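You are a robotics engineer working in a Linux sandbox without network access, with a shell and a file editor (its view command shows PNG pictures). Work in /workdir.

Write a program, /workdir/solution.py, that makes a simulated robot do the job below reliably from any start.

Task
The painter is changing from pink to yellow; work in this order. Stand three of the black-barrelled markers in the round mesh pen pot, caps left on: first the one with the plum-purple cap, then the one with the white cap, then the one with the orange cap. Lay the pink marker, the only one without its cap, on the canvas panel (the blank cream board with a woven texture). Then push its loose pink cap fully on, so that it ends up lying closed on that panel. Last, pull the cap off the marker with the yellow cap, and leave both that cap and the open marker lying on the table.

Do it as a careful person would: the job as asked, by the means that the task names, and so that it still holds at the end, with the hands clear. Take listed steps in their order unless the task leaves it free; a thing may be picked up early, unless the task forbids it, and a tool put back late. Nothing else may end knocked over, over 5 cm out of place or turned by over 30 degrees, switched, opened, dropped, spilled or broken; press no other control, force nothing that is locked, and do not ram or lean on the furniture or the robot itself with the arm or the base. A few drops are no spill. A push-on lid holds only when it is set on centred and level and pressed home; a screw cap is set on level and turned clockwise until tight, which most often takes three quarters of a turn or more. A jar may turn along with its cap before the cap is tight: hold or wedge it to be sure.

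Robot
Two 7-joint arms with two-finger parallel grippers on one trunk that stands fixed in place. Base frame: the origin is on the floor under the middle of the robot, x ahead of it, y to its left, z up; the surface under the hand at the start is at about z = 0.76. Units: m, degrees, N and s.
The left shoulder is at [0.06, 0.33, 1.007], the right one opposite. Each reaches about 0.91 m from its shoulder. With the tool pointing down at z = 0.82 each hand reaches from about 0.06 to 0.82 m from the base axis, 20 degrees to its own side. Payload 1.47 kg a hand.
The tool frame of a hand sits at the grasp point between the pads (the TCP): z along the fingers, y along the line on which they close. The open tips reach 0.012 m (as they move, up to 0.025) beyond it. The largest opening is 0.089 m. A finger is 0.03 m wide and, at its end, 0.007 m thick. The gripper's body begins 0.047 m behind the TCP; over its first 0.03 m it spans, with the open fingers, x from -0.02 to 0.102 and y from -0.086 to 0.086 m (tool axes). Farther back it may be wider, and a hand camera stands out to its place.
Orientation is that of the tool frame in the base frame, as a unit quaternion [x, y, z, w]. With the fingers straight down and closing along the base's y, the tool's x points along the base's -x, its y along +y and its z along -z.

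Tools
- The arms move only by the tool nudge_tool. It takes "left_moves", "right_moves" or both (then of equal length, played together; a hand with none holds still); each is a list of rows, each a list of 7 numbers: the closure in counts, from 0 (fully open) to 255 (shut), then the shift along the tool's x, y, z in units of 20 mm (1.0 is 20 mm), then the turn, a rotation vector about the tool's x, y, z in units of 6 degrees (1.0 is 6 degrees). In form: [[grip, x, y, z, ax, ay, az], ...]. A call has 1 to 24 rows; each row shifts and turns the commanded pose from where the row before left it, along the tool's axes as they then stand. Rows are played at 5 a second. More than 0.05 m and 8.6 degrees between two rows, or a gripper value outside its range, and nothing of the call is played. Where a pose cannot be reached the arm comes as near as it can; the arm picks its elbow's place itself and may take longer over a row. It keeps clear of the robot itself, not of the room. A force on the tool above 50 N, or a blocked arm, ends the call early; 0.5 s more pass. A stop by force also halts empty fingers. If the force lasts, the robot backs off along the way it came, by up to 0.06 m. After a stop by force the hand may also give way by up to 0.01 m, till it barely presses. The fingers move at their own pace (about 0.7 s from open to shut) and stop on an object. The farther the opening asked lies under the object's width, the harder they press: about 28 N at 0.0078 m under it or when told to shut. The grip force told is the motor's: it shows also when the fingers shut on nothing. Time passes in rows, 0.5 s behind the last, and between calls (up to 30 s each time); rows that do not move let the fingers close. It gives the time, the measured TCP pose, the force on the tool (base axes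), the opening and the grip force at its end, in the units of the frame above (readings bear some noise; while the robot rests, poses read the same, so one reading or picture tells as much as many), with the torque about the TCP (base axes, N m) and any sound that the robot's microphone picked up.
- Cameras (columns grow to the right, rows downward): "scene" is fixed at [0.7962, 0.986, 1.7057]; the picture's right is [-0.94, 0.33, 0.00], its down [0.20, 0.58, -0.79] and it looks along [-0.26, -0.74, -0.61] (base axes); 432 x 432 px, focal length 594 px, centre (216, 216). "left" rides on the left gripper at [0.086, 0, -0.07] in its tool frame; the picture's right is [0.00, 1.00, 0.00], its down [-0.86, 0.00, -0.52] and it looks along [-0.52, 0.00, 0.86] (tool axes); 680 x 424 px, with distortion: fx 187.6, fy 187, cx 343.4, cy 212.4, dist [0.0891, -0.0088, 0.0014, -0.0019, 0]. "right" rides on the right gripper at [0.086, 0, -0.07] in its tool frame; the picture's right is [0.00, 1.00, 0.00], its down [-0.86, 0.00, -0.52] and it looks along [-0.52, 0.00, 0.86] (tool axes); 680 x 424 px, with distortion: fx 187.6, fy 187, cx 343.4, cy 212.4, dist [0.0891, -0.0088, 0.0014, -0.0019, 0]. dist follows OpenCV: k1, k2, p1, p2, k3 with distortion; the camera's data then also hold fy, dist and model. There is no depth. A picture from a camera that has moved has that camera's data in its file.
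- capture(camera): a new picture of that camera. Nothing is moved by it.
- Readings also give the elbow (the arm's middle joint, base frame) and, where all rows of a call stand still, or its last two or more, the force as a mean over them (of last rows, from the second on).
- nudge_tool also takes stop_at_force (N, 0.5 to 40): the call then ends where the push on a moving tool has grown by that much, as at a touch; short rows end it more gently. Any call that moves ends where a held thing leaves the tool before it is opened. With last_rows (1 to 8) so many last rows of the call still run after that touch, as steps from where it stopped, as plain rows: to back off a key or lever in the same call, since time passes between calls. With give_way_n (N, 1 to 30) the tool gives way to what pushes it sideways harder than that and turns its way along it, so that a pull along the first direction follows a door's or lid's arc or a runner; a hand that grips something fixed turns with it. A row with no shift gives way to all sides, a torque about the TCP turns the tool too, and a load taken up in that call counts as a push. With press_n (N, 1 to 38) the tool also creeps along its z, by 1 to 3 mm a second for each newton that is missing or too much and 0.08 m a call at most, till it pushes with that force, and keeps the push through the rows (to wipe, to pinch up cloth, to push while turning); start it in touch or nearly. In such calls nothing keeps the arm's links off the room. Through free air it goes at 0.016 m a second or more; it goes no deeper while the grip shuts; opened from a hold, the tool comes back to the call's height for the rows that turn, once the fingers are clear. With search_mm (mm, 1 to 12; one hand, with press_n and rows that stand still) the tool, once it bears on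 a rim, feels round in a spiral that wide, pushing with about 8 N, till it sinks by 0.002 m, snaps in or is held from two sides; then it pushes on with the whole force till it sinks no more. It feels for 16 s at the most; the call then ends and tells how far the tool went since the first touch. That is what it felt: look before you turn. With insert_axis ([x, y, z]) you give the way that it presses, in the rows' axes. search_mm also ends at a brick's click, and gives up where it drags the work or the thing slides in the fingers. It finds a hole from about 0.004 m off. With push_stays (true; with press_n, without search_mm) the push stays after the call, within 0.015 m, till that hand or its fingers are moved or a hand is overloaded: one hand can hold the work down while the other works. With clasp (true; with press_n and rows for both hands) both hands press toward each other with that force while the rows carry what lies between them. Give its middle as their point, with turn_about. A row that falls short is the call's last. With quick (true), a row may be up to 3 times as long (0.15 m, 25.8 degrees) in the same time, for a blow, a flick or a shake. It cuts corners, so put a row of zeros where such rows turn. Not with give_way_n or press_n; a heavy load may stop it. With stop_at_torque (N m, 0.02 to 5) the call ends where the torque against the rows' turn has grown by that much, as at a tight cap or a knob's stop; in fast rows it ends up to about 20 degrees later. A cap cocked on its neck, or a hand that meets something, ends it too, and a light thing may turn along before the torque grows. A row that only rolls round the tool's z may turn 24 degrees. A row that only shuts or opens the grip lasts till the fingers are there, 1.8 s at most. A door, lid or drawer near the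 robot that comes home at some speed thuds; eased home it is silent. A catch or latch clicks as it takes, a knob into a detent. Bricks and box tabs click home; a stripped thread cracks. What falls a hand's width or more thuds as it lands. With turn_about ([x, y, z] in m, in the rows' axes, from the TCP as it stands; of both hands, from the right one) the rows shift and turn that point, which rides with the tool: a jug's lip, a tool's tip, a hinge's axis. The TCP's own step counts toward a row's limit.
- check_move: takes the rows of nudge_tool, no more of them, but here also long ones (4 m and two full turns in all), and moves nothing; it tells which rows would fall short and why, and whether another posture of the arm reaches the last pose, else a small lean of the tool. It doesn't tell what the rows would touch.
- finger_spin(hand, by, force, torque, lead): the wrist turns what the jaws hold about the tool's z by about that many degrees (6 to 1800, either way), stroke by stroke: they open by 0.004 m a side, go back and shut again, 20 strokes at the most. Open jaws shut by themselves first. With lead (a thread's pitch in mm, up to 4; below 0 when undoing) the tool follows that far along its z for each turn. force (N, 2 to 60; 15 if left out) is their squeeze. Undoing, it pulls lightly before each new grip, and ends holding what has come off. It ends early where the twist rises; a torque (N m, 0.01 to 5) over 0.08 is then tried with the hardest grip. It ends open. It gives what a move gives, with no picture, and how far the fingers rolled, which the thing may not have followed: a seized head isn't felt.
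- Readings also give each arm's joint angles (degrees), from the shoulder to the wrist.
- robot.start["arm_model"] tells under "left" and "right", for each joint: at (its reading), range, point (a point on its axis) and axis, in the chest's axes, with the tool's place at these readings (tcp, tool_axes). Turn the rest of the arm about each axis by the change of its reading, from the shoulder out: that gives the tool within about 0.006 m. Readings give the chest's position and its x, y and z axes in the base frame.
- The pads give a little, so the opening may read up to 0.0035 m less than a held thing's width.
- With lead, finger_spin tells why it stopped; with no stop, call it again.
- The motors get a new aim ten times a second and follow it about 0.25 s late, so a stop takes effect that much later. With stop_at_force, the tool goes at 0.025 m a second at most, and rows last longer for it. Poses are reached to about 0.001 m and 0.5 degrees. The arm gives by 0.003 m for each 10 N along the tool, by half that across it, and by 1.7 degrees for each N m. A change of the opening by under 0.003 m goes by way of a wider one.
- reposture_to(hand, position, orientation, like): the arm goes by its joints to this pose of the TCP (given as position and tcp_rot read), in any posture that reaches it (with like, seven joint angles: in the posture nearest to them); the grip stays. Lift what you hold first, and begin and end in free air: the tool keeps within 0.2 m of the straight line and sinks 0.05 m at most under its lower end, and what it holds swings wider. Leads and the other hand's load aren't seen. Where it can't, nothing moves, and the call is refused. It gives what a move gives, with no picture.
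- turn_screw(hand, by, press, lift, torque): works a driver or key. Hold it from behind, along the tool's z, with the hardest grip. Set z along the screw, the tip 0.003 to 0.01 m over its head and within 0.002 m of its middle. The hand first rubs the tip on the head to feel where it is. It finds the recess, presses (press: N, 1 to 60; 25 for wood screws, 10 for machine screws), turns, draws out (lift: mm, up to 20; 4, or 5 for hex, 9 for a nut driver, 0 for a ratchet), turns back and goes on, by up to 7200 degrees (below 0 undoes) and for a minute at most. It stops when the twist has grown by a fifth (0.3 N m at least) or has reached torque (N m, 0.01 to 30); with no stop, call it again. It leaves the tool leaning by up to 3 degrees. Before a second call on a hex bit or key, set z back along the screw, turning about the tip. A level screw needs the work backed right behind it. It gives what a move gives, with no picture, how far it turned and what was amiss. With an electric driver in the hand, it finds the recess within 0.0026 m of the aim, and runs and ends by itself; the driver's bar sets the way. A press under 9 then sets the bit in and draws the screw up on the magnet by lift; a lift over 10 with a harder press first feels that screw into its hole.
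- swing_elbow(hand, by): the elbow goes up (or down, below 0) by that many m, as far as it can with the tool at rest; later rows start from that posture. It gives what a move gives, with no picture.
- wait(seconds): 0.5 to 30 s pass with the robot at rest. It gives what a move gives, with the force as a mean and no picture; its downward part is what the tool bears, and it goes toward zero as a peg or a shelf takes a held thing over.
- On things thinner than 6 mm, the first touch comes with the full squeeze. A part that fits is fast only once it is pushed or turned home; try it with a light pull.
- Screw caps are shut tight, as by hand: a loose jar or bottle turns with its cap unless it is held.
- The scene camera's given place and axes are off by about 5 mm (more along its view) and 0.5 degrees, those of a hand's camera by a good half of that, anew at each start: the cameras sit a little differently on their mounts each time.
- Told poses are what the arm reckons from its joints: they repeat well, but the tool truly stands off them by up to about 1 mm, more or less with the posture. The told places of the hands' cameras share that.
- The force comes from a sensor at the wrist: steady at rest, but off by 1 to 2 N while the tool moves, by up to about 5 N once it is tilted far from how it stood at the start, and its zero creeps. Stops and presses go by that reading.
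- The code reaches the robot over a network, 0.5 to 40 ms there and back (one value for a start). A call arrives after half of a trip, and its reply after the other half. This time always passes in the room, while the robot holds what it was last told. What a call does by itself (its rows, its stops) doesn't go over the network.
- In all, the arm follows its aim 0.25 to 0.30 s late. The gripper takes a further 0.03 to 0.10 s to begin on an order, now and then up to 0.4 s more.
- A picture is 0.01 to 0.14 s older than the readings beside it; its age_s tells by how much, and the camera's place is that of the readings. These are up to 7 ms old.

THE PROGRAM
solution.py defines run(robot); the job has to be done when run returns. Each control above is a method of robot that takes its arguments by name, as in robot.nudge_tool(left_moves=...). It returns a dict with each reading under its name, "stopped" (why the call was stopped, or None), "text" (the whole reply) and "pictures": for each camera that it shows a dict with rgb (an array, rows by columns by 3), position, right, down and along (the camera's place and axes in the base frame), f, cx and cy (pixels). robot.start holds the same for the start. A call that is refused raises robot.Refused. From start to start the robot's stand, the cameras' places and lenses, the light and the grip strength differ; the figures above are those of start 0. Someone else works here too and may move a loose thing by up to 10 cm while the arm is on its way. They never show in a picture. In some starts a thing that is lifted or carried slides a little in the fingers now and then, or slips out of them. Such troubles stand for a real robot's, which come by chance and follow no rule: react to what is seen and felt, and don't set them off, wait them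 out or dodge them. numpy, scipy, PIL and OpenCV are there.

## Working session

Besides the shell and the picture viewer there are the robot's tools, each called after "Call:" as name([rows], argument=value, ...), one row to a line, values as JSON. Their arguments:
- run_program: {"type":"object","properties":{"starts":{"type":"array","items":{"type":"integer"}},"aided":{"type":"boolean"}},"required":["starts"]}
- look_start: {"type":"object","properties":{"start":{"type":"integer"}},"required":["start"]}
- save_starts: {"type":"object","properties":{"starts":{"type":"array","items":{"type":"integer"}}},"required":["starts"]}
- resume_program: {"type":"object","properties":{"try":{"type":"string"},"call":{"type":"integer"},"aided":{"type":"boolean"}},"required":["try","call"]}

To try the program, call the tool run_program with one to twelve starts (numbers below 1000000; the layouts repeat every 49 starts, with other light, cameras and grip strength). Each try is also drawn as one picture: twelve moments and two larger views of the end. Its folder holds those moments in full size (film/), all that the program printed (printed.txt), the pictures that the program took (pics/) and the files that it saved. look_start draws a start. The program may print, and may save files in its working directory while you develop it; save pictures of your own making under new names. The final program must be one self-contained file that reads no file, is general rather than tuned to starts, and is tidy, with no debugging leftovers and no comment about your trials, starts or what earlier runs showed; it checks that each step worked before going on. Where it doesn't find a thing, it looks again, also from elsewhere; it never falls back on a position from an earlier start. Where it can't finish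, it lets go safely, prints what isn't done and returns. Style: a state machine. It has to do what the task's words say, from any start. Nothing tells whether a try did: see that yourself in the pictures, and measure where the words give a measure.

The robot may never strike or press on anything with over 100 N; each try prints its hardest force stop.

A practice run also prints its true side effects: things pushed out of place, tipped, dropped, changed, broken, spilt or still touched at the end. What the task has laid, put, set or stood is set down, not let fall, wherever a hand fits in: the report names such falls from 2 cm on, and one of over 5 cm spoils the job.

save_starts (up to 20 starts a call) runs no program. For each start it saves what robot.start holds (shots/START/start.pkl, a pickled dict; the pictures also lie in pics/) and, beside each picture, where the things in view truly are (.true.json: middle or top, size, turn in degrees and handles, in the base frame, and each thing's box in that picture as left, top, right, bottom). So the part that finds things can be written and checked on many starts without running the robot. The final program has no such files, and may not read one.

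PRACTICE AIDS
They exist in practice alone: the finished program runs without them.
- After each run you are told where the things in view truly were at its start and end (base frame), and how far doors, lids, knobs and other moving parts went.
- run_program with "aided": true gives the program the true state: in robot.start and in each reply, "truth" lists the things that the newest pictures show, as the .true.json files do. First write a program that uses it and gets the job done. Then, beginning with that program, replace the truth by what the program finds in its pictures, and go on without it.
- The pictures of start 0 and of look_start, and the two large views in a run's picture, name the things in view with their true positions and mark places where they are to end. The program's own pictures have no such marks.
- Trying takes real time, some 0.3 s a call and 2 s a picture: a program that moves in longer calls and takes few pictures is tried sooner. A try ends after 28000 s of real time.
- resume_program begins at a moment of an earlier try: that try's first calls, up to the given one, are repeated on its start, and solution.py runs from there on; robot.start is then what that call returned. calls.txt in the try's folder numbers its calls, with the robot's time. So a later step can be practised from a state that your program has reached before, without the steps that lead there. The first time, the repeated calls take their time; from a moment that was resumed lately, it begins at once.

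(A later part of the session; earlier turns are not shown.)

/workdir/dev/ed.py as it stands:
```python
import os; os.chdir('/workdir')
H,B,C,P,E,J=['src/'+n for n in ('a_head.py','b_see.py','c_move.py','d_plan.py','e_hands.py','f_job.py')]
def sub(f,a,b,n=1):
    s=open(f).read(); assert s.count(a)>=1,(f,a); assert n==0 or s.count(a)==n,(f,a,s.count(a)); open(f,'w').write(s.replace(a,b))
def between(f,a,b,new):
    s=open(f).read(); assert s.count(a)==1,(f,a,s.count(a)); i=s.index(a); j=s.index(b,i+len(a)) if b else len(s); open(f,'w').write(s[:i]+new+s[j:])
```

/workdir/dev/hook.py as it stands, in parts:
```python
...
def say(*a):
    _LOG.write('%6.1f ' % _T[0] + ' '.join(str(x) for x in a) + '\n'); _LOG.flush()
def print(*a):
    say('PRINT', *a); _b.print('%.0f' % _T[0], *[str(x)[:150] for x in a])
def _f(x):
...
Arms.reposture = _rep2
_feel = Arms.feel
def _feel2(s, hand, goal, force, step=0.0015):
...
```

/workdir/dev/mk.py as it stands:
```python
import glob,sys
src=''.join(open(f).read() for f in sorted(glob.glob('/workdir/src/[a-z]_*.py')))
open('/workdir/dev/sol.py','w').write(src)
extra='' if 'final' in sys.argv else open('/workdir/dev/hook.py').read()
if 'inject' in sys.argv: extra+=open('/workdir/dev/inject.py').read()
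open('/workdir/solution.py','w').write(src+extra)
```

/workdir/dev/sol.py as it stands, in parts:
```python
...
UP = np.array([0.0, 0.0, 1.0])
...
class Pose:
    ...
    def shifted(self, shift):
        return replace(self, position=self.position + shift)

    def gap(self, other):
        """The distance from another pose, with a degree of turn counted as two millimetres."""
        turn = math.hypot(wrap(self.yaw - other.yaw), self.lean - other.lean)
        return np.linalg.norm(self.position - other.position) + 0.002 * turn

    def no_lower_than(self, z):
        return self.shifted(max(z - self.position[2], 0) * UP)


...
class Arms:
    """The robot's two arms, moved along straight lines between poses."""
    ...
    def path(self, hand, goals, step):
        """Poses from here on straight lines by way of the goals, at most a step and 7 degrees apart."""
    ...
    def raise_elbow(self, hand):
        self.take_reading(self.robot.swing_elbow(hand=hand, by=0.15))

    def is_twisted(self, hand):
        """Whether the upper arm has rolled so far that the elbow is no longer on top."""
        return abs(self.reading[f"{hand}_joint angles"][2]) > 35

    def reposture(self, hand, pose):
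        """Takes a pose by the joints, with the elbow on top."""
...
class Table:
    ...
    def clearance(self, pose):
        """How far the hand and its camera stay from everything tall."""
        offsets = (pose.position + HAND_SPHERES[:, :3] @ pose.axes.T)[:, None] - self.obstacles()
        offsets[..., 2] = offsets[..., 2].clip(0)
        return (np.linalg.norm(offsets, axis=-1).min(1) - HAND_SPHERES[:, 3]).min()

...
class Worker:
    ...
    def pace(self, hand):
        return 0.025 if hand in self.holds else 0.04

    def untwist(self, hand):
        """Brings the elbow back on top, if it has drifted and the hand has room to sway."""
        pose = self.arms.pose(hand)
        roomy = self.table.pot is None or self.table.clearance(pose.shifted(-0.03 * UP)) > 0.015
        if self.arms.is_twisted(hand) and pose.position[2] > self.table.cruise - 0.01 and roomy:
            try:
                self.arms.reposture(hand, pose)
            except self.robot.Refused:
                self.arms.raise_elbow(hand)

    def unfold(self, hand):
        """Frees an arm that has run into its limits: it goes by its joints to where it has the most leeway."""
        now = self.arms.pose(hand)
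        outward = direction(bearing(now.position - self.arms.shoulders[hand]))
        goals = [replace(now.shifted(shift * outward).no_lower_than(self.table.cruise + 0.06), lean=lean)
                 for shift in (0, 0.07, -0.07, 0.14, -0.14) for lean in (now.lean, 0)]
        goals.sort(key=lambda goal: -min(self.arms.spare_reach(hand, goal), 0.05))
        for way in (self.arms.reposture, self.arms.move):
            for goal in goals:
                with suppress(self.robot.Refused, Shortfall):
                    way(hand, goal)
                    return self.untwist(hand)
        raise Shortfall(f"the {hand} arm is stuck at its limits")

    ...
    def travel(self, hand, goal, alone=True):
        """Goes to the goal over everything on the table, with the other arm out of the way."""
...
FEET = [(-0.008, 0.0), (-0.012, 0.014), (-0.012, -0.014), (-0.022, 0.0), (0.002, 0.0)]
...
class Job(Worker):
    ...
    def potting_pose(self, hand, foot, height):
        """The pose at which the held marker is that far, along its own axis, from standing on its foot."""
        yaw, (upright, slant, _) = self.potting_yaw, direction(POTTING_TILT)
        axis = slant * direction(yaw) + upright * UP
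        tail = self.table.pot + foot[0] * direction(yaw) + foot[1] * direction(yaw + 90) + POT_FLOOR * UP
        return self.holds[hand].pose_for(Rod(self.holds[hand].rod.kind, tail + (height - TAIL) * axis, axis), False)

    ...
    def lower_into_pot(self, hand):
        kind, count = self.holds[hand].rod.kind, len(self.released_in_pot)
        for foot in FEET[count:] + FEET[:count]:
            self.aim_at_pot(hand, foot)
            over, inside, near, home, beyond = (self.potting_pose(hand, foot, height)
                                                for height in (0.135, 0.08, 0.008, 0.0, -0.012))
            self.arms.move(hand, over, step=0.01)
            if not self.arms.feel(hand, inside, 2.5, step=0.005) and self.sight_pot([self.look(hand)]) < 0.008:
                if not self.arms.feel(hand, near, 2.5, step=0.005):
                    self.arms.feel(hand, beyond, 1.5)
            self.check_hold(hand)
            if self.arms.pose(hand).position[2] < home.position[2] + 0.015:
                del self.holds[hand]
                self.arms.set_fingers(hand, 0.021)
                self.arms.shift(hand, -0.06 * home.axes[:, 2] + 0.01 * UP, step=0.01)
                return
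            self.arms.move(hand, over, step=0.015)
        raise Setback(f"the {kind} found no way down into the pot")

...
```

Call:
run_program(starts=[20411,31877,47203,58119,66350,73962,81544,97026], aided=false)

```text
start 20411: the program ran to its end; ended at 589 s after 279 calls; force stops 0; side effects: none; picture: runs/016_start20411/film.png
truly, at the start (base frame, m): plum paint marker middle [0.644, 0.112, 0.767], turned -125.0 degrees; pen pot middle [0.48, -0.1, 0.809], turned -90.0 degrees; white paint marker middle [0.658, 0.099, 0.768], turned -155.0 degrees; orange paint marker middle [0.748, -0.144, 0.767], turned -123.0 degrees; pink paint marker middle [0.706, -0.039, 0.766], turned -110.0 degrees; small canvas panel middle [0.43, 0.15, 0.762], turned -90.0 degrees; yellow paint marker middle [0.743, -0.094, 0.767], turned -123.0 degrees; painting table top [0.72, 0.05, 0.76], turned -90.0 degrees; daisy sketch card middle [0.59, -0.335, 0.762], its own corners [[0.541, -0.294, 0.76], [0.534, -0.367, 0.76], [0.639, -0.376, 0.76], [0.645, -0.303, 0.76]], 100% lying open; paper test strip middle [0.662, -0.131, 0.761], its own corners [[0.649, -0.052, 0.76], [0.654, -0.21, 0.76], [0.676, -0.21, 0.76], [0.67, -0.052, 0.76]], 100% lying open; eraser middle [0.6, -0.42, 0.766], turned -164.0 degrees
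truly, at the end (base frame, m): plum paint marker middle [0.494, -0.114, 0.819], turned 107.0 degrees; pen pot middle [0.487, -0.115, 0.809], turned -83.0 degrees; white paint marker middle [0.487, -0.132, 0.824], turned 67.0 degrees; orange paint marker middle [0.476, -0.124, 0.822], turned 70.0 degrees; pink paint marker middle [0.429, 0.147, 0.771], turned -64.0 degrees; small canvas panel middle [0.43, 0.15, 0.762], turned -90.0 degrees; yellow paint marker middle [0.402, -0.378, 0.766], turned -92.0 degrees; painting table top [0.72, 0.05, 0.76], turned -90.0 degrees; yellow marker cap middle [0.405, -0.278, 0.767], turned -3.0 degrees; title card middle [0.575, -0.525, 0.762], its own corners [[0.535, -0.463, 0.76], [0.539, -0.59, 0.76], [0.615, -0.587, 0.76], [0.611, -0.46, 0.76]], 100% lying open; eraser middle [0.6, -0.42, 0.766], turned -164.0 degrees; blank watercolour card middle [0.6, 0.385, 0.761], its own corners [[0.545, 0.418, 0.76], [0.55, 0.344, 0.76], [0.655, 0.352, 0.76], [0.65, 0.425, 0.76]], 100% lying open; daisy sketch card middle [0.59, -0.335, 0.762], its own corners [[0.541, -0.294, 0.76], [0.534, -0.367, 0.76], [0.639, -0.376, 0.76], [0.645, -0.303, 0.76]], 100% lying open; pink marker cap middle [0.429, 0.196, 0.772], turned -94.0 degrees; orange marker cap middle [0.476, -0.145, 0.866], turned 70.0 degrees; white marker cap middle [0.493, -0.146, 0.87], turned 67.0 degrees
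589 The job is done.

start 31877: the program ran to its end; ended at 587 s after 273 calls; force stops 0; side effects: none; picture: runs/016_start31877/film.png
truly, at the start (base frame, m): plum paint marker middle [0.644, 0.113, 0.767], turned -125.0 degrees; pen pot middle [0.48, -0.1, 0.809], turned -90.0 degrees; white paint marker middle [0.658, 0.099, 0.768], turned -155.0 degrees; orange paint marker middle [0.748, -0.144, 0.767], turned -123.0 degrees; pink paint marker middle [0.706, -0.039, 0.766], turned -110.0 degrees; small canvas panel middle [0.43, 0.15, 0.762], turned -90.0 degrees; yellow paint marker middle [0.743, -0.094, 0.767], turned -123.0 degrees; painting table top [0.72, 0.05, 0.76], turned -90.0 degrees
truly, at the end (base frame, m): plum paint marker middle [0.463, -0.122, 0.819], turned 47.0 degrees; pen pot middle [0.465, -0.12, 0.809], turned -87.0 degrees; white paint marker middle [0.472, -0.133, 0.823], turned 69.0 degrees; orange paint marker middle [0.445, -0.124, 0.824], turned 70.0 degrees; pink paint marker middle [0.431, 0.145, 0.771], turned 0.0 degrees; small canvas panel middle [0.43, 0.148, 0.762], turned -90.0 degrees; yellow paint marker middle [0.602, -0.18, 0.766], turned -91.0 degrees; painting table top [0.72, 0.05, 0.76], turned -90.0 degrees; title card middle [0.575, -0.525, 0.762], its own corners [[0.535, -0.463, 0.76], [0.539, -0.59, 0.76], [0.615, -0.587, 0.76], [0.611, -0.46, 0.76]], 100% lying open; eraser middle [0.6, -0.42, 0.766], turned -164.0 degrees; blank watercolour card middle [0.6, 0.385, 0.761], its own corners [[0.545, 0.418, 0.76], [0.55, 0.345, 0.76], [0.655, 0.352, 0.76], [0.65, 0.426, 0.76]], 100% lying open; daisy sketch card middle [0.59, -0.335, 0.762], its own corners [[0.541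, -0.294, 0.76], [0.534, -0.367, 0.76], [0.639, -0.376, 0.76], [0.645, -0.303, 0.76]], 100% lying open; white marker cap middle [0.465, -0.152, 0.867], turned 69.0 degrees; orange marker cap middle [0.439, -0.14, 0.87], turned 70.0 degrees; plum marker cap middle [0.452, -0.145, 0.86], turned 47.0 degrees; pink marker cap middle [0.431, 0.193, 0.772], turned -91.0 degrees
587 The job is done.

start 47203: the program ran to its end; ended at 582 s after 273 calls; force stops 0; side effects: none; picture: runs/016_start47203/film.png
truly, at the start (base frame, m): plum paint marker middle [0.644, 0.162, 0.767], turned -125.0 degrees; pen pot middle [0.48, -0.05, 0.809], turned -90.0 degrees; white paint marker middle [0.658, 0.149, 0.768], turned -155.0 degrees; orange paint marker middle [0.748, -0.094, 0.767], turned -123.0 degrees; pink paint marker middle [0.706, 0.011, 0.766], turned -110.0 degrees; small canvas panel middle [0.43, 0.2, 0.762], turned -90.0 degrees; yellow paint marker middle [0.743, -0.044, 0.767], turned -123.0 degrees; painting table top [0.72, 0.1, 0.76], turned -90.0 degrees
truly, at the end (base frame, m): plum paint marker middle [0.481, -0.062, 0.822], turned 60.0 degrees; pen pot middle [0.48, -0.05, 0.809], turned -90.0 degrees; white paint marker middle [0.494, -0.061, 0.823], turned 90.0 degrees; orange paint marker middle [0.467, -0.062, 0.824], turned 89.0 degrees; pink paint marker middle [0.432, 0.191, 0.771], turned -24.0 degrees; small canvas panel middle [0.43, 0.2, 0.762], turned -90.0 degrees; yellow paint marker middle [0.44, -0.359, 0.766], turned -91.0 degrees; painting table top [0.72, 0.1, 0.76], turned -90.0 degrees; title card middle [0.575, -0.475, 0.762], its own corners [[0.535, -0.413, 0.76], [0.539, -0.54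, 0.76], [0.615, -0.537, 0.76], [0.611, -0.41, 0.76]], 100% lying open; yellow marker cap middle [0.443, -0.259, 0.767], turned -2.0 degrees; pink marker cap middle [0.433, 0.239, 0.772], turned -94.0 degrees; blank watercolour card middle [0.6, 0.435, 0.761], its own corners [[0.545, 0.468, 0.76], [0.55, 0.394, 0.76], [0.655, 0.402, 0.76], [0.65, 0.475, 0.76]], 100% lying open; eraser middle [0.6, -0.37, 0.766], turned -164.0 degrees; ink pad middle [0.61, -0.625, 0.768], turned -90.0 degrees; daisy sketch card middle [0.59, -0.285, 0.762], its own corners [[0.541, -0.244, 0.76], [0.534, -0.317, 0.76], [0.639, -0.326, 0.76], [0.645, -0.253, 0.76]], 100% lying open; drawing pencil middle [0.69, -0.43, 0.764], turned -78.0 degrees
582 The job is done.

start 58119: the program ran to its end; ended at 588 s after 269 calls; force stops 0; side effects: none; picture: runs/016_start58119/film.png
truly, at the start (base frame, m): plum paint marker middle [0.644, 0.112, 0.767], turned -125.0 degrees; pen pot middle [0.48, -0.1, 0.809], turned -90.0 degrees; white paint marker middle [0.658, 0.099, 0.768], turned -155.0 degrees; orange paint marker middle [0.748, -0.144, 0.767], turned -123.0 degrees; pink paint marker middle [0.706, -0.039, 0.766], turned -110.0 degrees; small canvas panel middle [0.43, 0.15, 0.762], turned -90.0 degrees; yellow paint marker middle [0.743, -0.094, 0.767], turned -123.0 degrees; painting table top [0.72, 0.05, 0.76], turned -90.0 degrees
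truly, at the end (base frame, m): plum paint marker middle [0.471, -0.114, 0.824], turned 41.0 degrees; pen pot middle [0.48, -0.1, 0.809], turned -90.0 degrees; white paint marker middle [0.485, -0.116, 0.823], turned 77.0 degrees; orange paint marker middle [0.46, -0.104, 0.824], turned 73.0 degrees; pink paint marker middle [0.429, 0.146, 0.771], turned -1.0 degrees; small canvas panel middle [0.43, 0.15, 0.762], turned -90.0 degrees; yellow paint marker middle [0.401, -0.38, 0.766], turned -91.0 degrees; painting table top [0.72, 0.05, 0.76], turned -90.0 degrees; yellow marker cap middle [0.401, -0.28, 0.767], turned -1.0 degrees; title card middle [0.575, -0.525, 0.762], its own corners [[0.535, -0.463, 0.76], [0.539, -0.59, 0.76], [0.615, -0.587, 0.76], [0.611, -0.46, 0.76]], 100% lying open; eraser middle [0.6, -0.42, 0.766], turned -164.0 degrees; blank watercolour card middle [0.6, 0.385, 0.761], its own corners [[0.545, 0.418, 0.76], [0.55, 0.344, 0.76], [0.655, 0.352, 0.76], [0.65, 0.425, 0.76]], 100% lying open; daisy sketch card middle [0.59, -0.335, 0.762], its own corners [[0.541, -0.294, 0.76], [0.534, -0.367, 0.76], [0.639, -0.376, 0.76], [0.645, -0.303, 0.76]], 100% lying open; pink marker cap middle [0.429, 0.194, 0.772], turned -87.0 degrees; plum marker cap middle [0.463, -0.128, 0.869], turned 41.0 degrees; white marker cap middle [0.476, -0.132, 0.868], turned 77.0 degrees
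588 The job is done.

start 66350: the program ran to its end; ended at 586 s after 274 calls; force stops 0; side effects: none; picture: runs/016_start66350/film.png
truly, at the start (base frame, m): plum paint marker middle [0.644, 0.162, 0.767], turned -125.0 degrees; pen pot middle [0.48, -0.05, 0.809], turned -90.0 degrees; white paint marker middle [0.658, 0.149, 0.768], turned -155.0 degrees; orange paint marker middle [0.748, -0.094, 0.767], turned -123.0 degrees; pink paint marker middle [0.706, 0.011, 0.766], turned -110.0 degrees; small canvas panel middle [0.43, 0.2, 0.762], turned -90.0 degrees; yellow paint marker middle [0.743, -0.044, 0.767], turned -123.0 degrees; painting table top [0.72, 0.1, 0.76], turned -90.0 degrees
truly, at the end (base frame, m): plum paint marker middle [0.48, -0.066, 0.824], turned 29.0 degrees; pen pot middle [0.48, -0.05, 0.809], turned -90.0 degrees; white paint marker middle [0.494, -0.061, 0.823], turned 91.0 degrees; orange paint marker middle [0.466, -0.061, 0.824], turned 90.0 degrees; pink paint marker middle [0.43, 0.198, 0.771], turned -118.0 degrees; small canvas panel middle [0.43, 0.2, 0.762], turned -90.0 degrees; yellow paint marker middle [0.443, -0.361, 0.766], turned -91.0 degrees; painting table top [0.72, 0.1, 0.76], turned -90.0 degrees; title card middle [0.575, -0.475, 0.762], its own corners [[0.535, -0.413, 0.76], [0.539, -0.54, 0.76], [0.615, -0.537, 0.76], [0.611, -0.41, 0.76]], 100% lying open; yellow marker cap middle [0.446, -0.26, 0.767], turned -2.0 degrees; pink marker cap middle [0.43, 0.246, 0.772], turned -87.0 degrees; blank watercolour card middle [0.6, 0.435, 0.761], its own corners [[0.545, 0.468, 0.76], [0.55, 0.394, 0.76], [0.655, 0.402, 0.76], [0.65, 0.475, 0.76]], 100% lying open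; eraser middle [0.6, -0.37, 0.766], turned -164.0 degrees; ink pad middle [0.61, -0.625, 0.768], turned -90.0 degrees; daisy sketch card middle [0.59, -0.285, 0.762], its own corners [[0.541, -0.244, 0.76], [0.534, -0.317, 0.76], [0.639, -0.326, 0.76], [0.645, -0.253, 0.76]], 100% lying open; drawing pencil middle [0.69, -0.43, 0.764], turned -78.0 degrees
586 The job is done.

start 73962: the program ran to its end; ended at 603 s after 276 calls; force stops 0; side effects: none; picture: runs/016_start73962/film.png
truly, at the start (base frame, m): plum paint marker middle [0.644, 0.112, 0.767], turned -125.0 degrees; pen pot middle [0.48, -0.1, 0.809], turned -90.0 degrees; white paint marker middle [0.658, 0.099, 0.768], turned -155.0 degrees; orange paint marker middle [0.748, -0.144, 0.767], turned -123.0 degrees; pink paint marker middle [0.706, -0.039, 0.766], turned -110.0 degrees; small canvas panel middle [0.43, 0.15, 0.762], turned -90.0 degrees; yellow paint marker middle [0.743, -0.094, 0.767], turned -123.0 degrees; painting table top [0.72, 0.05, 0.76], turned -90.0 degrees; daisy sketch card middle [0.59, -0.335, 0.762], its own corners [[0.541, -0.294, 0.76], [0.534, -0.367, 0.76], [0.639, -0.376, 0.76], [0.645, -0.303, 0.76]], 100% lying open; plum marker cap middle [0.663, 0.157, 0.769], turned -126.0 degrees; paper test strip middle [0.662, -0.131, 0.761], its own corners [[0.649, -0.052, 0.76], [0.654, -0.21, 0.76], [0.676, -0.21, 0.76], [0.67, -0.052, 0.76]], 100% lying open; white marker cap middle [0.675, 0.144, 0.769], turned -155.0 degrees
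truly, at the end (base frame, m): plum paint marker middle [0.472, -0.113, 0.823], turned 12.0 degrees; pen pot middle [0.48, -0.1, 0.809], turned -90.0 degrees; white paint marker middle [0.486, -0.116, 0.823], turned 72.0 degrees; orange paint marker middle [0.461, -0.104, 0.824], turned 74.0 degrees; pink paint marker middle [0.43, 0.147, 0.771], turned -22.0 degrees; small canvas panel middle [0.43, 0.15, 0.762], turned -90.0 degrees; yellow paint marker middle [0.417, -0.342, 0.766], turned 103.0 degrees; painting table top [0.72, 0.05, 0.76], turned -90.0 degrees; yellow marker cap middle [0.438, -0.441, 0.767], turned -167.0 degrees; title card middle [0.575, -0.525, 0.762], its own corners [[0.535, -0.463, 0.76], [0.539, -0.59, 0.76], [0.615, -0.587, 0.76], [0.611, -0.46, 0.76]], 100% lying open; eraser middle [0.6, -0.42, 0.766], turned -164.0 degrees; blank watercolour card middle [0.6, 0.385, 0.761], its own corners [[0.545, 0.418, 0.76], [0.55, 0.344, 0.76], [0.655, 0.352, 0.76], [0.65, 0.425, 0.76]], 100% lying open; daisy sketch card middle [0.59, -0.335, 0.762], its own corners [[0.541, -0.294, 0.76], [0.534, -0.367, 0.76], [0.639, -0.376, 0.76], [0.645, -0.303, 0.76]], 100% lying open; pink marker cap middle [0.43, 0.195, 0.772], turned -93.0 degrees; plum marker cap middle [0.464, -0.129, 0.868], turned 12.0 degrees; white marker cap middle [0.478, -0.132, 0.868], turned 72.0 degrees
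603 The job is done.

start 81544: the program ran to its end; ended at 600 s after 275 calls; force stops 0; side effects: none; picture: runs/016_start81544/film.png
truly, at the start (base frame, m): plum paint marker middle [0.644, 0.162, 0.767], turned -125.0 degrees; pen pot middle [0.48, -0.05, 0.809], turned -90.0 degrees; white paint marker middle [0.658, 0.149, 0.768], turned -155.0 degrees; orange paint marker middle [0.748, -0.094, 0.767], turned -123.0 degrees; pink paint marker middle [0.706, 0.011, 0.766], turned -110.0 degrees; small canvas panel middle [0.43, 0.2, 0.762], turned -90.0 degrees; yellow paint marker middle [0.743, -0.044, 0.767], turned -123.0 degrees; painting table top [0.72, 0.1, 0.76], turned -90.0 degrees; daisy sketch card middle [0.59, -0.285, 0.762], its own corners [[0.541, -0.244, 0.76], [0.534, -0.317, 0.76], [0.639, -0.326, 0.76], [0.645, -0.253, 0.76]], 100% lying open; paper test strip middle [0.662, -0.081, 0.761], its own corners [[0.649, -0.002, 0.76], [0.654, -0.16, 0.76], [0.676, -0.16, 0.76], [0.67, -0.002, 0.76]], 100% lying open
truly, at the end (base frame, m): plum paint marker middle [0.479, -0.065, 0.824], turned 31.0 degrees; pen pot middle [0.48, -0.05, 0.809], turned -90.0 degrees; white paint marker middle [0.494, -0.061, 0.823], turned 92.0 degrees; orange paint marker middle [0.466, -0.063, 0.824], turned 94.0 degrees; pink paint marker middle [0.431, 0.197, 0.771], turned -101.0 degrees; small canvas panel middle [0.43, 0.2, 0.762], turned -90.0 degrees; yellow paint marker middle [0.442, -0.359, 0.766], turned -91.0 degrees; painting table top [0.72, 0.1, 0.76], turned -90.0 degrees; title card middle [0.575, -0.475, 0.762], its own corners [[0.535, -0.413, 0.76], [0.539, -0.54, 0.76], [0.615, -0.537, 0.76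], [0.611, -0.41, 0.76]], 100% lying open; yellow marker cap middle [0.445, -0.259, 0.767], turned -2.0 degrees; pink marker cap middle [0.431, 0.246, 0.772], turned -86.0 degrees; blank watercolour card middle [0.6, 0.435, 0.761], its own corners [[0.545, 0.468, 0.76], [0.55, 0.394, 0.76], [0.655, 0.402, 0.76], [0.65, 0.475, 0.76]], 100% lying open; eraser middle [0.6, -0.37, 0.766], turned -164.0 degrees; ink pad middle [0.61, -0.625, 0.768], turned -90.0 degrees; daisy sketch card middle [0.59, -0.285, 0.762], its own corners [[0.541, -0.244, 0.76], [0.534, -0.317, 0.76], [0.639, -0.326, 0.76], [0.645, -0.253, 0.76]], 100% lying open; drawing pencil middle [0.69, -0.43, 0.764], turned -78.0 degrees
600 The job is done.

start 97026: the program ran to its end; ended at 607 s after 279 calls; force stops 0; side effects: none; picture: runs/016_start97026/film.png
truly, at the start (base frame, m): plum paint marker middle [0.594, 0.162, 0.767], turned -125.0 degrees; pen pot middle [0.43, -0.05, 0.809], turned -90.0 degrees; white paint marker middle [0.608, 0.149, 0.768], turned -155.0 degrees; orange paint marker middle [0.698, -0.094, 0.767], turned -123.0 degrees; pink paint marker middle [0.656, 0.011, 0.766], turned -110.0 degrees; small canvas panel middle [0.38, 0.2, 0.762], turned -90.0 degrees; yellow paint marker middle [0.693, -0.044, 0.767], turned -123.0 degrees; painting table top [0.67, 0.1, 0.76], turned -90.0 degrees; plum marker cap middle [0.613, 0.207, 0.769], turned -126.0 degrees; white marker cap middle [0.625, 0.194, 0.769], turned -155.0 degrees; blank watercolour card middle [0.55, 0.435, 0.761], its own corners [[0.495, 0.468, 0.76], [0.5, 0.394, 0.76], [0.605, 0.402, 0.76], [0.6, 0.475, 0.76]], 100% lying open; dark blue marker cap middle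 [0.642, 0.278, 0.767], turned -37.0 degrees; stained backing sheet middle [0.626, 0.13, 0.76], its own corners [[0.516, 0.235, 0.76], [0.494, 0.055, 0.761], [0.737, 0.025, 0.761], [0.759, 0.205, 0.76]], 100% lying open; dark green marker cap middle [0.672, 0.323, 0.767], turned -51.0 degrees; dark blue paint marker middle [0.681, 0.249, 0.767], turned -37.0 degrees; daisy sketch card middle [0.54, -0.285, 0.762], its own corners [[0.491, -0.244, 0.76], [0.484, -0.317, 0.76], [0.589, -0.326, 0.76], [0.595, -0.253, 0.76]], 100% lying open
truly, at the end (base frame, m): plum paint marker middle [0.421, -0.063, 0.824], turned 10.0 degrees; pen pot middle [0.43, -0.05, 0.809], turned -90.0 degrees; white paint marker middle [0.436, -0.061, 0.822], turned 75.0 degrees; orange paint marker middle [0.41, -0.053, 0.824], turned 83.0 degrees; pink paint marker middle [0.381, 0.191, 0.771], turned -161.0 degrees; small canvas panel middle [0.38, 0.2, 0.762], turned -90.0 degrees; yellow paint marker middle [0.4, -0.36, 0.766], turned -105.0 degrees; painting table top [0.67, 0.1, 0.76], turned -90.0 degrees; title card middle [0.525, -0.475, 0.762], its own corners [[0.485, -0.413, 0.76], [0.489, -0.54, 0.76], [0.565, -0.537, 0.76], [0.561, -0.41, 0.76]], 100% lying open; blank watercolour card middle [0.55, 0.435, 0.761], its own corners [[0.495, 0.468, 0.76], [0.5, 0.394, 0.76], [0.605, 0.402, 0.76], [0.6, 0.475, 0.76]], 100% lying open; eraser middle [0.55, -0.37, 0.766], turned -164.0 degrees; yellow marker cap middle [0.428, -0.264, 0.767], turned -16.0 degrees; pink marker cap middle [0.381, 0.239, 0.772], turned -87.0 degrees; ink pad middle [0.56, -0.625, 0.768], turned -90.0 degrees; daisy sketch card middle [0.54, -0.285, 0.762], its own corners [[0.491, -0.244, 0.76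], [0.484, -0.317, 0.76], [0.589, -0.326, 0.76], [0.595, -0.253, 0.76]], 100% lying open; drawing pencil middle [0.64, -0.43, 0.764], turned -78.0 degrees
607 The job is done.
```

```bash
cd /workdir/runs; for r in 016_start20411 016_start31877; do echo $r; cut -c1-160 $r/log.txt | awk '$1<345' | grep -E "find_pot|fit_|feel (left|right) (2.5|1.5).* l-3|>>|> lower|> pot_m|close_on"; done
```

```text
016_start20411
  61.2    find_pot -> ([0.4805, -0.1025, 0.7609], 0.6444)
  76.0 > pot_marker capped plum marker
 127.7 > close_on <capped plum marker [633.2, 116.6, 765.9] h66.2 e0.0 s0.97> G(left -52 0) view
 164.7 > close_on <capped plum marker [558.7, 277.7, 765.9] h-179.7 e0.0 s1.00> G(right 55 45) view
 173.6 > lower_into_pot right
 181.6    fit_held -> <capped plum marker [469.2, -133.7, 960.1] h-109.6 e77.9 s0.58>
 181.6    find_pot -> ([0.4795, -0.1015, 0.7594], 0.7193)
 186.3    feel right 2.5 False [[475.4, -112.5, 965.9] y-110 l-33] left [0.1, 0.1, 0.1] [0.0, 0.3, 0.4]
 186.3    find_pot -> ([0.4795, -0.1015, 0.7594], 0.5229)
 190.3    feel right 2.5 False [[480.7, -98.1, 894.8] y-110 l-33] left [-0.1, -0.3, 0.7] [0.1, 0.1, 0.5]
 192.8    feel right 1.5 True [[480.7, -98.1, 891.5] y-110 l-33] left [1.4, 3.6, -15.5] [0.2, 0.2, 0.9]
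 200.3    find_pot -> ([0.4795, -0.1015, 0.7594], 0.7971)
 200.3    fit_standing -> <capped plum marker [473.3, -117.1, 821.1] h-103.8 e67.2 s0.62>
 200.3 > pot_marker capped white marker
 210.2 > close_on <capped white marker [655.8, 96.2, 765.9] h69.3 e0.0 s1.00> G(left 55 45) view
 220.2 > lower_into_pot left
 231.3    fit_held -> <capped white marker [486.4, -128.5, 963.5] h-109.7 e70.0 s0.50>
 231.3    find_pot -> ([0.4795, -0.1045, 0.7594], 0.5194)
 232.8    fit_held -> <capped white marker [482.3, -136.9, 960.7] h-110.3 e77.0 s0.44>
 232.8    find_pot -> ([0.4795, -0.1055, 0.7594], 0.6036)
 237.5    find_pot -> ([0.4865, -0.1165, 0.7594], 0.4688)
 240.5    fit_held -> <capped white marker [463.5, -139.2, 960.3] h-110.1 e77.1 s0.39>
 240.5    find_pot -> ([0.4865, -0.1175, 0.7594], 0.6084)
 245.0    find_pot -> ([0.4865, -0.1165, 0.7594], 0.4714)
 259.5    find_pot -> ([0.4865, -0.1155, 0.7594], 0.7135)
 259.5    fit_standing -> <capped white marker [478.0, -128.2, 822.5] h-90.0 e70.8 s0.85>
 259.5 > pot_marker capped orange marker
 269.4 > close_on <capped orange marker [747.6, -145.0, 765.9] h57.4 e0.0 s1.00> G(right -20 15 flip) view
 309.6 > close_on <capped orange marker [440.1, -400.2, 765.9] h60.0 e0.0 s1.00> G(right 55 45) view
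 318.2 > lower_into_pot right
 326.9    fit_held -> <capped orange marker [463.6, -139.1, 960.8] h-110.0 e78.1 s0.89>
 326.9    find_pot -> ([0.4865, -0.1165, 0.7594], 0.5821)
 331.4    feel right 2.5 False [[470.1, -117.7, 965.7] y-110 l-33] left [0.6, -1.2, 0.3] [0.0, -0.1, 0.3]
 331.4    find_pot -> ([0.4865, -0.1155, 0.7594], 0.4995)
 335.5    feel right 2.5 False [[477.0, -105.7, 896.0] y-110 l-33] left [-1.2, 0.9, -0.4] [-0.2, -0.3, 0.4]
 338.3    feel right 1.5 True [[476.8, -104.2, 890.0] y-110 l-33] left [0.5, 3.3, -14.0] [-0.2, -0.4, 1.1]
016_start31877
  60.1    find_pot -> ([0.482, -0.1025, 0.7616], 0.5677)
  75.2 > pot_marker capped plum marker
 126.9 > close_on <capped plum marker [633.3, 119.8, 765.8] h66.9 e0.0 s0.97> G(left -52 0) view
 164.7 > close_on <capped plum marker [559.8, 281.6, 765.8] h-178.9 e0.0 s0.99> G(right 55 45) view
 173.5 > lower_into_pot right
 181.6    fit_held -> <capped plum marker [471.3, -132.9, 961.1] h-110.1 e76.9 s0.69>
 181.6    find_pot -> ([0.479, -0.1005, 0.7593], 0.7460)
 186.4    feel right 2.5 False [[474.9, -112.0, 966.4] y-110 l-34] left [0.3, 0.9, 0.5] [-0.1, 0.6, 0.1]
 186.4    find_pot -> ([0.479, -0.1005, 0.7593], 0.5105)
 190.4    feel right 2.5 False [[481.4, -97.7, 895.6] y-110 l-34] left [-1.1, 0.7, 0.9] [-0.2, 0.7, 0.0]
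 193.1    feel right 1.5 True [[481.3, -96.5, 891.5] y-110 l-34] left [0.4, 3.4, -14.6] [-0.2, 0.7, 0.6]
 200.8    find_pot -> ([0.479, -0.1005, 0.7593], 0.7990)
 200.8    fit_standing -> <capped plum marker [470.7, -118.9, 822.6] h-113.5 e71.5 s0.63>
 200.8 > pot_marker capped white marker
 210.7 > close_on <capped white marker [651.4, 95.6, 765.8] h71.6 e0.0 s1.00> G(left 55 45) view
 220.2 > lower_into_pot left
 231.1    fit_held -> <capped white marker [483.6, -132.5, 960.2] h-109.8 e76.9 s0.76>
 231.1    find_pot -> ([0.466, -0.1115, 0.7593], 0.5208)
 232.4    fit_held -> <capped white marker [468.8, -144.2, 958.4] h-109.8 e77.9 s0.56>
 232.4    find_pot -> ([0.466, -0.1125, 0.7593], 0.5681)
 237.0    feel left 2.5 False [[477.5, -123.0, 966.3] y-110 l-34] left [-0.1, 1.0, -0.1] [-0.3, 0.4, -1.7]
 237.0    find_pot -> ([0.465, -0.1185, 0.7593], 0.5468)
 241.1    feel left 2.5 False [[483.1, -108.8, 895.5] y-110 l-34] left [-0.6, 0.8, 0.3] [-0.9, -0.1, -1.7]
 244.0    feel left 1.5 True [[483.4, -106.9, 890.6] y-110 l-34] left [0.6, 2.8, -14.4] [-0.2, 0.0, -0.9]
 251.8    find_pot -> ([0.465, -0.1185, 0.7593], 0.6728)
 251.8    fit_standing -> <capped white marker [470.5, -130.9, 821.6] h-116.6 e68.7 s0.79>
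 251.8 > pot_marker capped orange marker
 262.2 > close_on <capped orange marker [747.8, -141.6, 765.8] h58.2 e0.0 s1.00> G(right -20 15 flip) view
 302.9 > close_on <capped orange marker [439.3, -401.5, 765.8] h60.1 e0.0 s1.00> G(right 55 45) view
 311.7 > lower_into_pot right
 320.5    fit_held -> <capped orange marker [441.9, -141.5, 960.0] h-110.1 e78.1 s0.93>
 320.5    find_pot -> ([0.464, -0.1205, 0.7593], 0.5696)
 325.1    feel right 2.5 False [[448.2, -122.8, 966.1] y-110 l-33] left [0.1, 0.1, 0.4] [0.0, 0.5, 0.1]
 325.1    find_pot -> ([0.465, -0.1195, 0.7593], 0.4915)
 329.2    feel right 2.5 False [[454.3, -108.3, 895.4] y-110 l-33] left [-0.9, -0.4, 0.7] [-0.1, 0.5, 0.1]
 331.9    feel right 1.5 True [[453.6, -107.7, 890.2] y-110 l-33] left [1.2, 2.9, -13.7] [-0.2, 0.4, 1.2]
 339.6    find_pot -> ([0.464, -0.1205, 0.7593], 0.6508)
 339.6    fit_standing -> <capped orange marker [455.7, -127.3, 819.2] h-149.0 e63.1 s0.84>
```

```bash
cd /workdir/runs; for r in 016_start20411 016_start31877 016_start58119; do echo $r; cut -c1-190 $r/log.txt | awk '$1>215 && $1<252' | grep -v set_fingers; done; grep -n -E "^ *(9[0-9]|10[0-9]|11[0-9])[ .:]" 016_start31877/calls.txt | cut -c1-110 | head -24
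```

```text
016_start20411
 217.1    feel left 2.5 False [[677.7, 154.9, 791.5] y69 l45] left [0.2, -0.4, 0.2] [0.6, 0.1, 0.1]
 220.2 > lower_into_pot left
 231.3    reposture left [[487.6, -125.2, 1026.2] y-110 l-33] [83, 37, -67, 84, 67, 86, 81] [20, 22, 21, 88, 27, 63, 98] 0.0004
 231.3    pic 100 left
 231.3    fit_held -> <capped white marker [486.4, -128.5, 963.5] h-109.7 e70.0 s0.50>
 231.3    find_pot -> ([0.4795, -0.1045, 0.7594], 0.5194)
 232.8    pic 102 left
 232.8    fit_held -> <capped white marker [482.3, -136.9, 960.7] h-110.3 e77.0 s0.44>
 232.8    find_pot -> ([0.4795, -0.1055, 0.7594], 0.6036)
 237.5    feel left 2.5 False [[491.3, -114.5, 960.6] y-110 l-42] left [-0.2, 0.0, 0.2] [0.1, 0.3, 0.0]
 237.5    pic 105 left
 237.5    find_pot -> ([0.4865, -0.1165, 0.7594], 0.4688)
 240.5    pic 108 left
 240.5    fit_held -> <capped white marker [463.5, -139.2, 960.3] h-110.1 e77.1 s0.39>
 240.5    find_pot -> ([0.4865, -0.1175, 0.7594], 0.6084)
 245.0    feel left 2.5 False [[471.5, -116.7, 961.1] y-110 l-43] left [0.4, -0.1, -0.7] [0.2, 0.0, -0.3]
 245.0    pic 111 left
 245.0    find_pot -> ([0.4865, -0.1165, 0.7594], 0.4714)
 249.0    feel left 2.5 False [[477.0, -102.5, 889.7] y-110 l-43] left [-0.0, -0.2, 0.3] [0.3, 0.1, -0.3]
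 251.6    feel left 1.5 True [[477.0, -102.7, 886.3] y-110 l-43] left [1.4, 3.9, -15.9] [0.1, 0.0, 0.8]
016_start31877
 217.0    feel left 2.5 False [[670.5, 154.6, 792.3] y71 l45] left [0.6, 0.1, -0.7] [-0.4, 0.2, -1.7]
 220.2 > lower_into_pot left
 231.1    reposture left [[487.3, -122.4, 1025.3] y-110 l-33] [83, 37, -68, 85, 68, 86, 80] [20, 21, 20, 89, 27, 63, 98] 0.0011
 231.1    pic 98 left
 231.1    fit_held -> <capped white marker [483.6, -132.5, 960.2] h-109.8 e76.9 s0.76>
 231.1    find_pot -> ([0.466, -0.1115, 0.7593], 0.5208)
 232.4    pic 100 left
 232.4    fit_held -> <capped white marker [468.8, -144.2, 958.4] h-109.8 e77.9 s0.56>
 232.4    find_pot -> ([0.466, -0.1125, 0.7593], 0.5681)
 237.0    feel left 2.5 False [[477.5, -123.0, 966.3] y-110 l-34] left [-0.1, 1.0, -0.1] [-0.3, 0.4, -1.7]
 237.0    pic 103 left
 237.0    find_pot -> ([0.465, -0.1185, 0.7593], 0.5468)
 241.1    feel left 2.5 False [[483.1, -108.8, 895.5] y-110 l-34] left [-0.6, 0.8, 0.3] [-0.9, -0.1, -1.7]
 244.0    feel left 1.5 True [[483.4, -106.9, 890.6] y-110 l-34] left [0.6, 2.8, -14.4] [-0.2, 0.0, -0.9]
 250.1    pic 110 left
 251.8    pic 112 left
 251.8    find_pot -> ([0.465, -0.1185, 0.7593], 0.6728)
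 251.8    fit_standing -> <capped white marker [470.5, -130.9, 821.6] h-116.6 e68.7 s0.79>
 251.8 > pot_marker capped orange marker
 251.8    potting_yaw 250.0000 -> (250.0000, (left, right))
016_start58119
 219.5    feel left 2.5 False [[671.5, 153.9, 792.3] y72 l45] left [0.1, 1.0, 0.1] [0.0, -0.3, 0.5]
 222.7 > lower_into_pot left
 233.3    reposture left [[485.5, -120.0, 1025.8] y-110 l-33] [70, 25, -43, 87, 52, 75, 85] [19, 21, 21, 90, 28, 63, 97] 0.0011
 233.3    pic 99 left
 233.3    fit_held -> <capped white marker [481.1, -131.3, 961.1] h-109.9 e78.4 s0.77>
 233.3    find_pot -> ([0.48, -0.101, 0.7601], 0.6390)
 237.9    feel left 2.5 False [[490.0, -112.2, 966.5] y-110 l-33] left [1.1, 0.6, -0.2] [0.1, -0.2, 0.4]
 237.9    pic 102 left
 237.9    find_pot -> ([0.479, -0.101, 0.7601], 0.5528)
 242.0    feel left 2.5 False [[496.5, -97.4, 894.6] y-110 l-33] left [-0.3, -0.1, 1.2] [-0.1, -0.5, -0.1]
 244.7    feel left 1.5 True [[497.5, -96.6, 891.2] y-110 l-33] left [0.1, 3.0, -14.9] [0.0, -0.5, 0.5]
 250.9    pic 109 left
90:90 210.7 s capture
91:91 214.3 s nudge_tool
92:92 217.0 s nudge_tool
93:93 218.2 s nudge_tool
94:94 220.2 s nudge_tool
95:95 225.6 s nudge_tool
96:96 228.6 s nudge_tool
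97:97 231.1 s reposture_to
98:98 231.1 s capture
99:99 232.4 s nudge_tool
100:100 232.5 s capture
101:101 233.8 s nudge_tool
102:102 237.0 s nudge_tool
103:103 237.0 s capture
104:104 241.1 s nudge_tool
105:105 242.9 s nudge_tool
106:106 244.0 s wait
107:107 245.1 s nudge_tool
108:108 247.5 s nudge_tool
109:109 250.1 s nudge_tool
110:110 250.1 s capture
111:111 251.8 s nudge_tool
112:112 251.8 s capture
113:113 256.6 s nudge_tool
```

```bash
cd /workdir; cat > solution.py <<'E'
def run(robot):
    r = robot.start
    def show(r): print(r['time_s'], r['left_position'], r['left_tcp_rot'], r['left_joint angles'], r['left_elbow'], r['stopped'], [l for l in r['text'].split('\n') if not l.startswith(('left_','right_','chest','time_s'))])
    show(r)
    for _ in range(2):
        show(robot.swing_elbow(hand='left', by=0.15))
E
grep -h "reposture" runs/016_*/log.txt | awk '{print $3,$4,$5,$6,$7,$8,"J3",$11,"->",$18}' | sed 's/\.[0-9]//g' | awk '{k=$1" "int(substr($2,3)/40)" "int($3/40); c[k]++; l[k]=$0} END{for(k in c) print c[k], l[k]}' | sort -k2
```

```text
1 left [[378, 290, 940] y-90 l-13] J3 36, -> 7,
3 left [[378, 460, 1009] y-34 l-0] J3 -40, -> 0,
1 left [[381, 127, 946] y-89 l10] J3 39, -> 1,
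1 left [[387, 253, 1089] y0 l-0] J3 -44, -> -25,
2 left [[407, -61, 1026] y-110 l-33] J3 -42, -> -14,
1 left [[420, 462, 939] y90 l45] J3 -43, -> -2,
3 left [[430, 125, 945] y-90 l10] J3 58, -> 3,
1 left [[430, 239, 939] y-90 l-13] J3 57, -> 25,
4 left [[430, 75, 946] y-90 l10] J3 49, -> -4,
6 left [[476, 386, 939] y-226 l45] J3 -41, -> -41,
1 left [[479, -75, 1024] y-90 l-33] J3 45, -> 20,
2 left [[480, -75, 1026] y-90 l-33] J3 44, -> 21,
3 left [[485, -120, 1025] y-110 l-33] J3 -43, -> 21,
8 left [[579, 150, 940] y-259 l0] J3 -45, -> 6,
1 left [[613, 280, 939] y-180 l0] J3 -35, -> -7,
1 left [[624, 61, 940] y-6 l-15] J3 49, -> 19,
6 left [[679, 203, 939] y69 l45] J3 43, -> 42,
1 right [[379, 176, 940] y-270 l-15] J3 102, -> -8,
1 right [[379, 200, 946] y-226 l10] J3 49, -> -11,
15 right [[380, -460, 1011] y11 l-0] J3 -35, -> 6,
3 right [[401, -206, 946] y89 l10] J3 45, -> -4,
1 right [[403, 84, 946] y-111 l10] J3 39, -> -11,
1 right [[420, -289, 945] y75 l10] J3 56, -> -5,
3 right [[429, 176, 941] y-270 l-15] J3 38, -> -14,
2 right [[439, -381, 939] y-270 l-15] J3 60, -> 22,
4 right [[442, -288, 946] y89 l10] J3 43, -> -4,
4 right [[472, -124, 1026] y-110 l-33] J3 43, -> -17,
4 right [[472, -346, 939] y60 l45] J3 100, -> -11,
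1 right [[573, -102, 999] y-249 l-12] J3 -15, -> 6,
```

Call:
resume_program(try="016_start31877", call=96)

```text
start 31877: the program ran to its end; ended at 231 s after 2 calls; force stops 0; side effects: white marker/cap is still touched; picture: runs/017_start31877/film.png
truly, at the start (base frame, m): plum paint marker middle [0.644, 0.113, 0.767], turned -125.0 degrees; pen pot middle [0.48, -0.1, 0.809], turned -90.0 degrees; white paint marker middle [0.658, 0.099, 0.768], turned -155.0 degrees; orange paint marker middle [0.748, -0.144, 0.767], turned -123.0 degrees; pink paint marker middle [0.706, -0.039, 0.766], turned -110.0 degrees; small canvas panel middle [0.43, 0.15, 0.762], turned -90.0 degrees; yellow paint marker middle [0.743, -0.094, 0.767], turned -123.0 degrees; painting table top [0.72, 0.05, 0.76], turned -90.0 degrees
truly, at the end (base frame, m): plum paint marker middle [0.473, -0.116, 0.824], turned 39.0 degrees; pen pot middle [0.48, -0.1, 0.809], turned -90.0 degrees; white paint marker middle [0.481, -0.133, 0.96], turned 69.0 degrees; orange paint marker middle [0.748, -0.144, 0.767], turned -123.0 degrees; pink paint marker middle [0.711, -0.045, 0.766], turned -22.0 degrees; small canvas panel middle [0.43, 0.15, 0.762], turned -90.0 degrees; yellow paint marker middle [0.743, -0.094, 0.767], turned -123.0 degrees; painting table top [0.72, 0.05, 0.76], turned -90.0 degrees; white marker cap middle [0.479, -0.142, 1.007], turned 69.0 degrees; plum marker cap middle [0.467, -0.129, 0.87], turned 39.0 degrees; paper test strip middle [0.662, -0.131, 0.761], its own corners [[0.649, -0.052, 0.76], [0.654, -0.21, 0.76], [0.676, -0.209, 0.76], [0.67, -0.052, 0.76]], 100% lying open; title card middle [0.575, -0.525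, 0.762], its own corners [[0.535, -0.463, 0.76], [0.539, -0.59, 0.76], [0.615, -0.587, 0.76], [0.611, -0.46, 0.76]], 100% lying open; eraser middle [0.6, -0.42, 0.766], turned -164.0 degrees; pink marker cap middle [0.676, 0.007, 0.768], turned 158.0 degrees; daisy sketch card middle [0.59, -0.335, 0.762], its own corners [[0.541, -0.294, 0.76], [0.534, -0.367, 0.76], [0.639, -0.376, 0.76], [0.645, -0.303, 0.76]], 100% lying open; stained backing sheet middle [0.673, 0.077, 0.761], its own corners [[0.558, 0.177, 0.76], [0.543, -0.004, 0.761], [0.787, -0.024, 0.761], [0.802, 0.157, 0.76]], 100% lying open
228.6 [0.4872, -0.1225, 1.0253] [0.785, 0.55, -0.233, 0.163] [83.2, 37.1, -68.2, 85.0, 67.5, 85.9, 80.0] [0.1311, 0.145, 1.229] None ["left joints allow a turn about the tool's z of: [260.0, -90.0]"]
230.3 [0.487, -0.1222, 1.0254] [0.785, 0.551, -0.233, 0.162] [38.8, 20.3, -3.1, 87.8, 36.1, 66.5, 92.9] [0.1789, 0.238, 1.2631] None ['left hand out of reach, approached as far as the arm can: row 1']
231.2 [0.4867, -0.1225, 1.0252] [0.785, 0.551, -0.234, 0.162] [38.9, 20.4, -3.2, 87.8, 36.2, 66.5, 92.8] [0.18, 0.2371, 1.2629] None ['left hand out of reach, approached as far as the arm can: row 1']
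```

```bash
cd /workdir/dev; cat > e43.py <<'E'
from ed import *
between(E,'    def untwist(self, hand):','    def unfold','''    def untwist(self, hand):
        """Brings the elbow back on top: with the tool at rest, or else by the joints if the hand is free to sway."""
        if self.arms.is_twisted(hand):
            self.arms.raise_elbow(hand)
        pose = self.arms.pose(hand)
        roomy = self.table.pot is None or self.table.clearance(pose.shifted(-0.05 * UP)) > 0.06
        if self.arms.is_twisted(hand) and hand not in self.holds and roomy:
            with suppress(self.robot.Refused):
                self.arms.reposture(hand, pose)

''')
sub(E,'''        goals = [replace(now.shifted(shift * outward).no_lower_than(self.table.cruise + 0.06), lean=lean)
''','''        height = self.table.cruise + (0.12 if hand in self.holds else 0.06)
        goals = [replace(now.shifted(shift * outward).no_lower_than(height), lean=lean)
''')
sub(C,'by=0.15','by=0.3')
sub('dev/hook.py','_feel = Arms.feel','''_sw = Arms.raise_elbow
def _sw2(s, hand):
    a = s.reading[hand + '_joint angles']; p = s.pose(hand); _sw(s, hand); say('   swing', hand, _f(p), np.round(a).astype(int).tolist(), np.round(s.reading[hand + '_joint angles']).astype(int).tolist(), '%.4f' % s.pose(hand).gap(p))
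Arms.raise_elbow = _sw2
_feel = Arms.feel''')
E
python3 e43.py; python3 mk.py; awk 'length>120' ../src/*.py; grep -n "untwist" ../src/*.py
```

```text
../src/e_hands.py:23:    def untwist(self, hand):
../src/e_hands.py:45:                    return self.untwist(hand)
../src/e_hands.py:53:                self.untwist(hand)
../src/e_hands.py:58:        self.untwist(hand)
```

```bash
cd /workdir/dev; cat > e44.py <<'E'
from ed import *
sub(J,'''        kind, count = self.holds[hand].rod.kind, len(self.released_in_pot)
''','''        """Carries the held marker up and over those in the pot, and feels it down to the pot's floor."""
        kind, count = self.holds[hand].rod.kind, len(self.released_in_pot)
        way = self.arms.path(hand, [self.potting_pose(hand, FEET[0], 0.14)], self.pace(hand))
        self.travel(hand, way[len(way) // 2].no_lower_than(way[-1].position[2]))
''')
E
python3 e44.py; python3 mk.py; awk 'length>120' ../src/*.py
```

```text
(no output)
```

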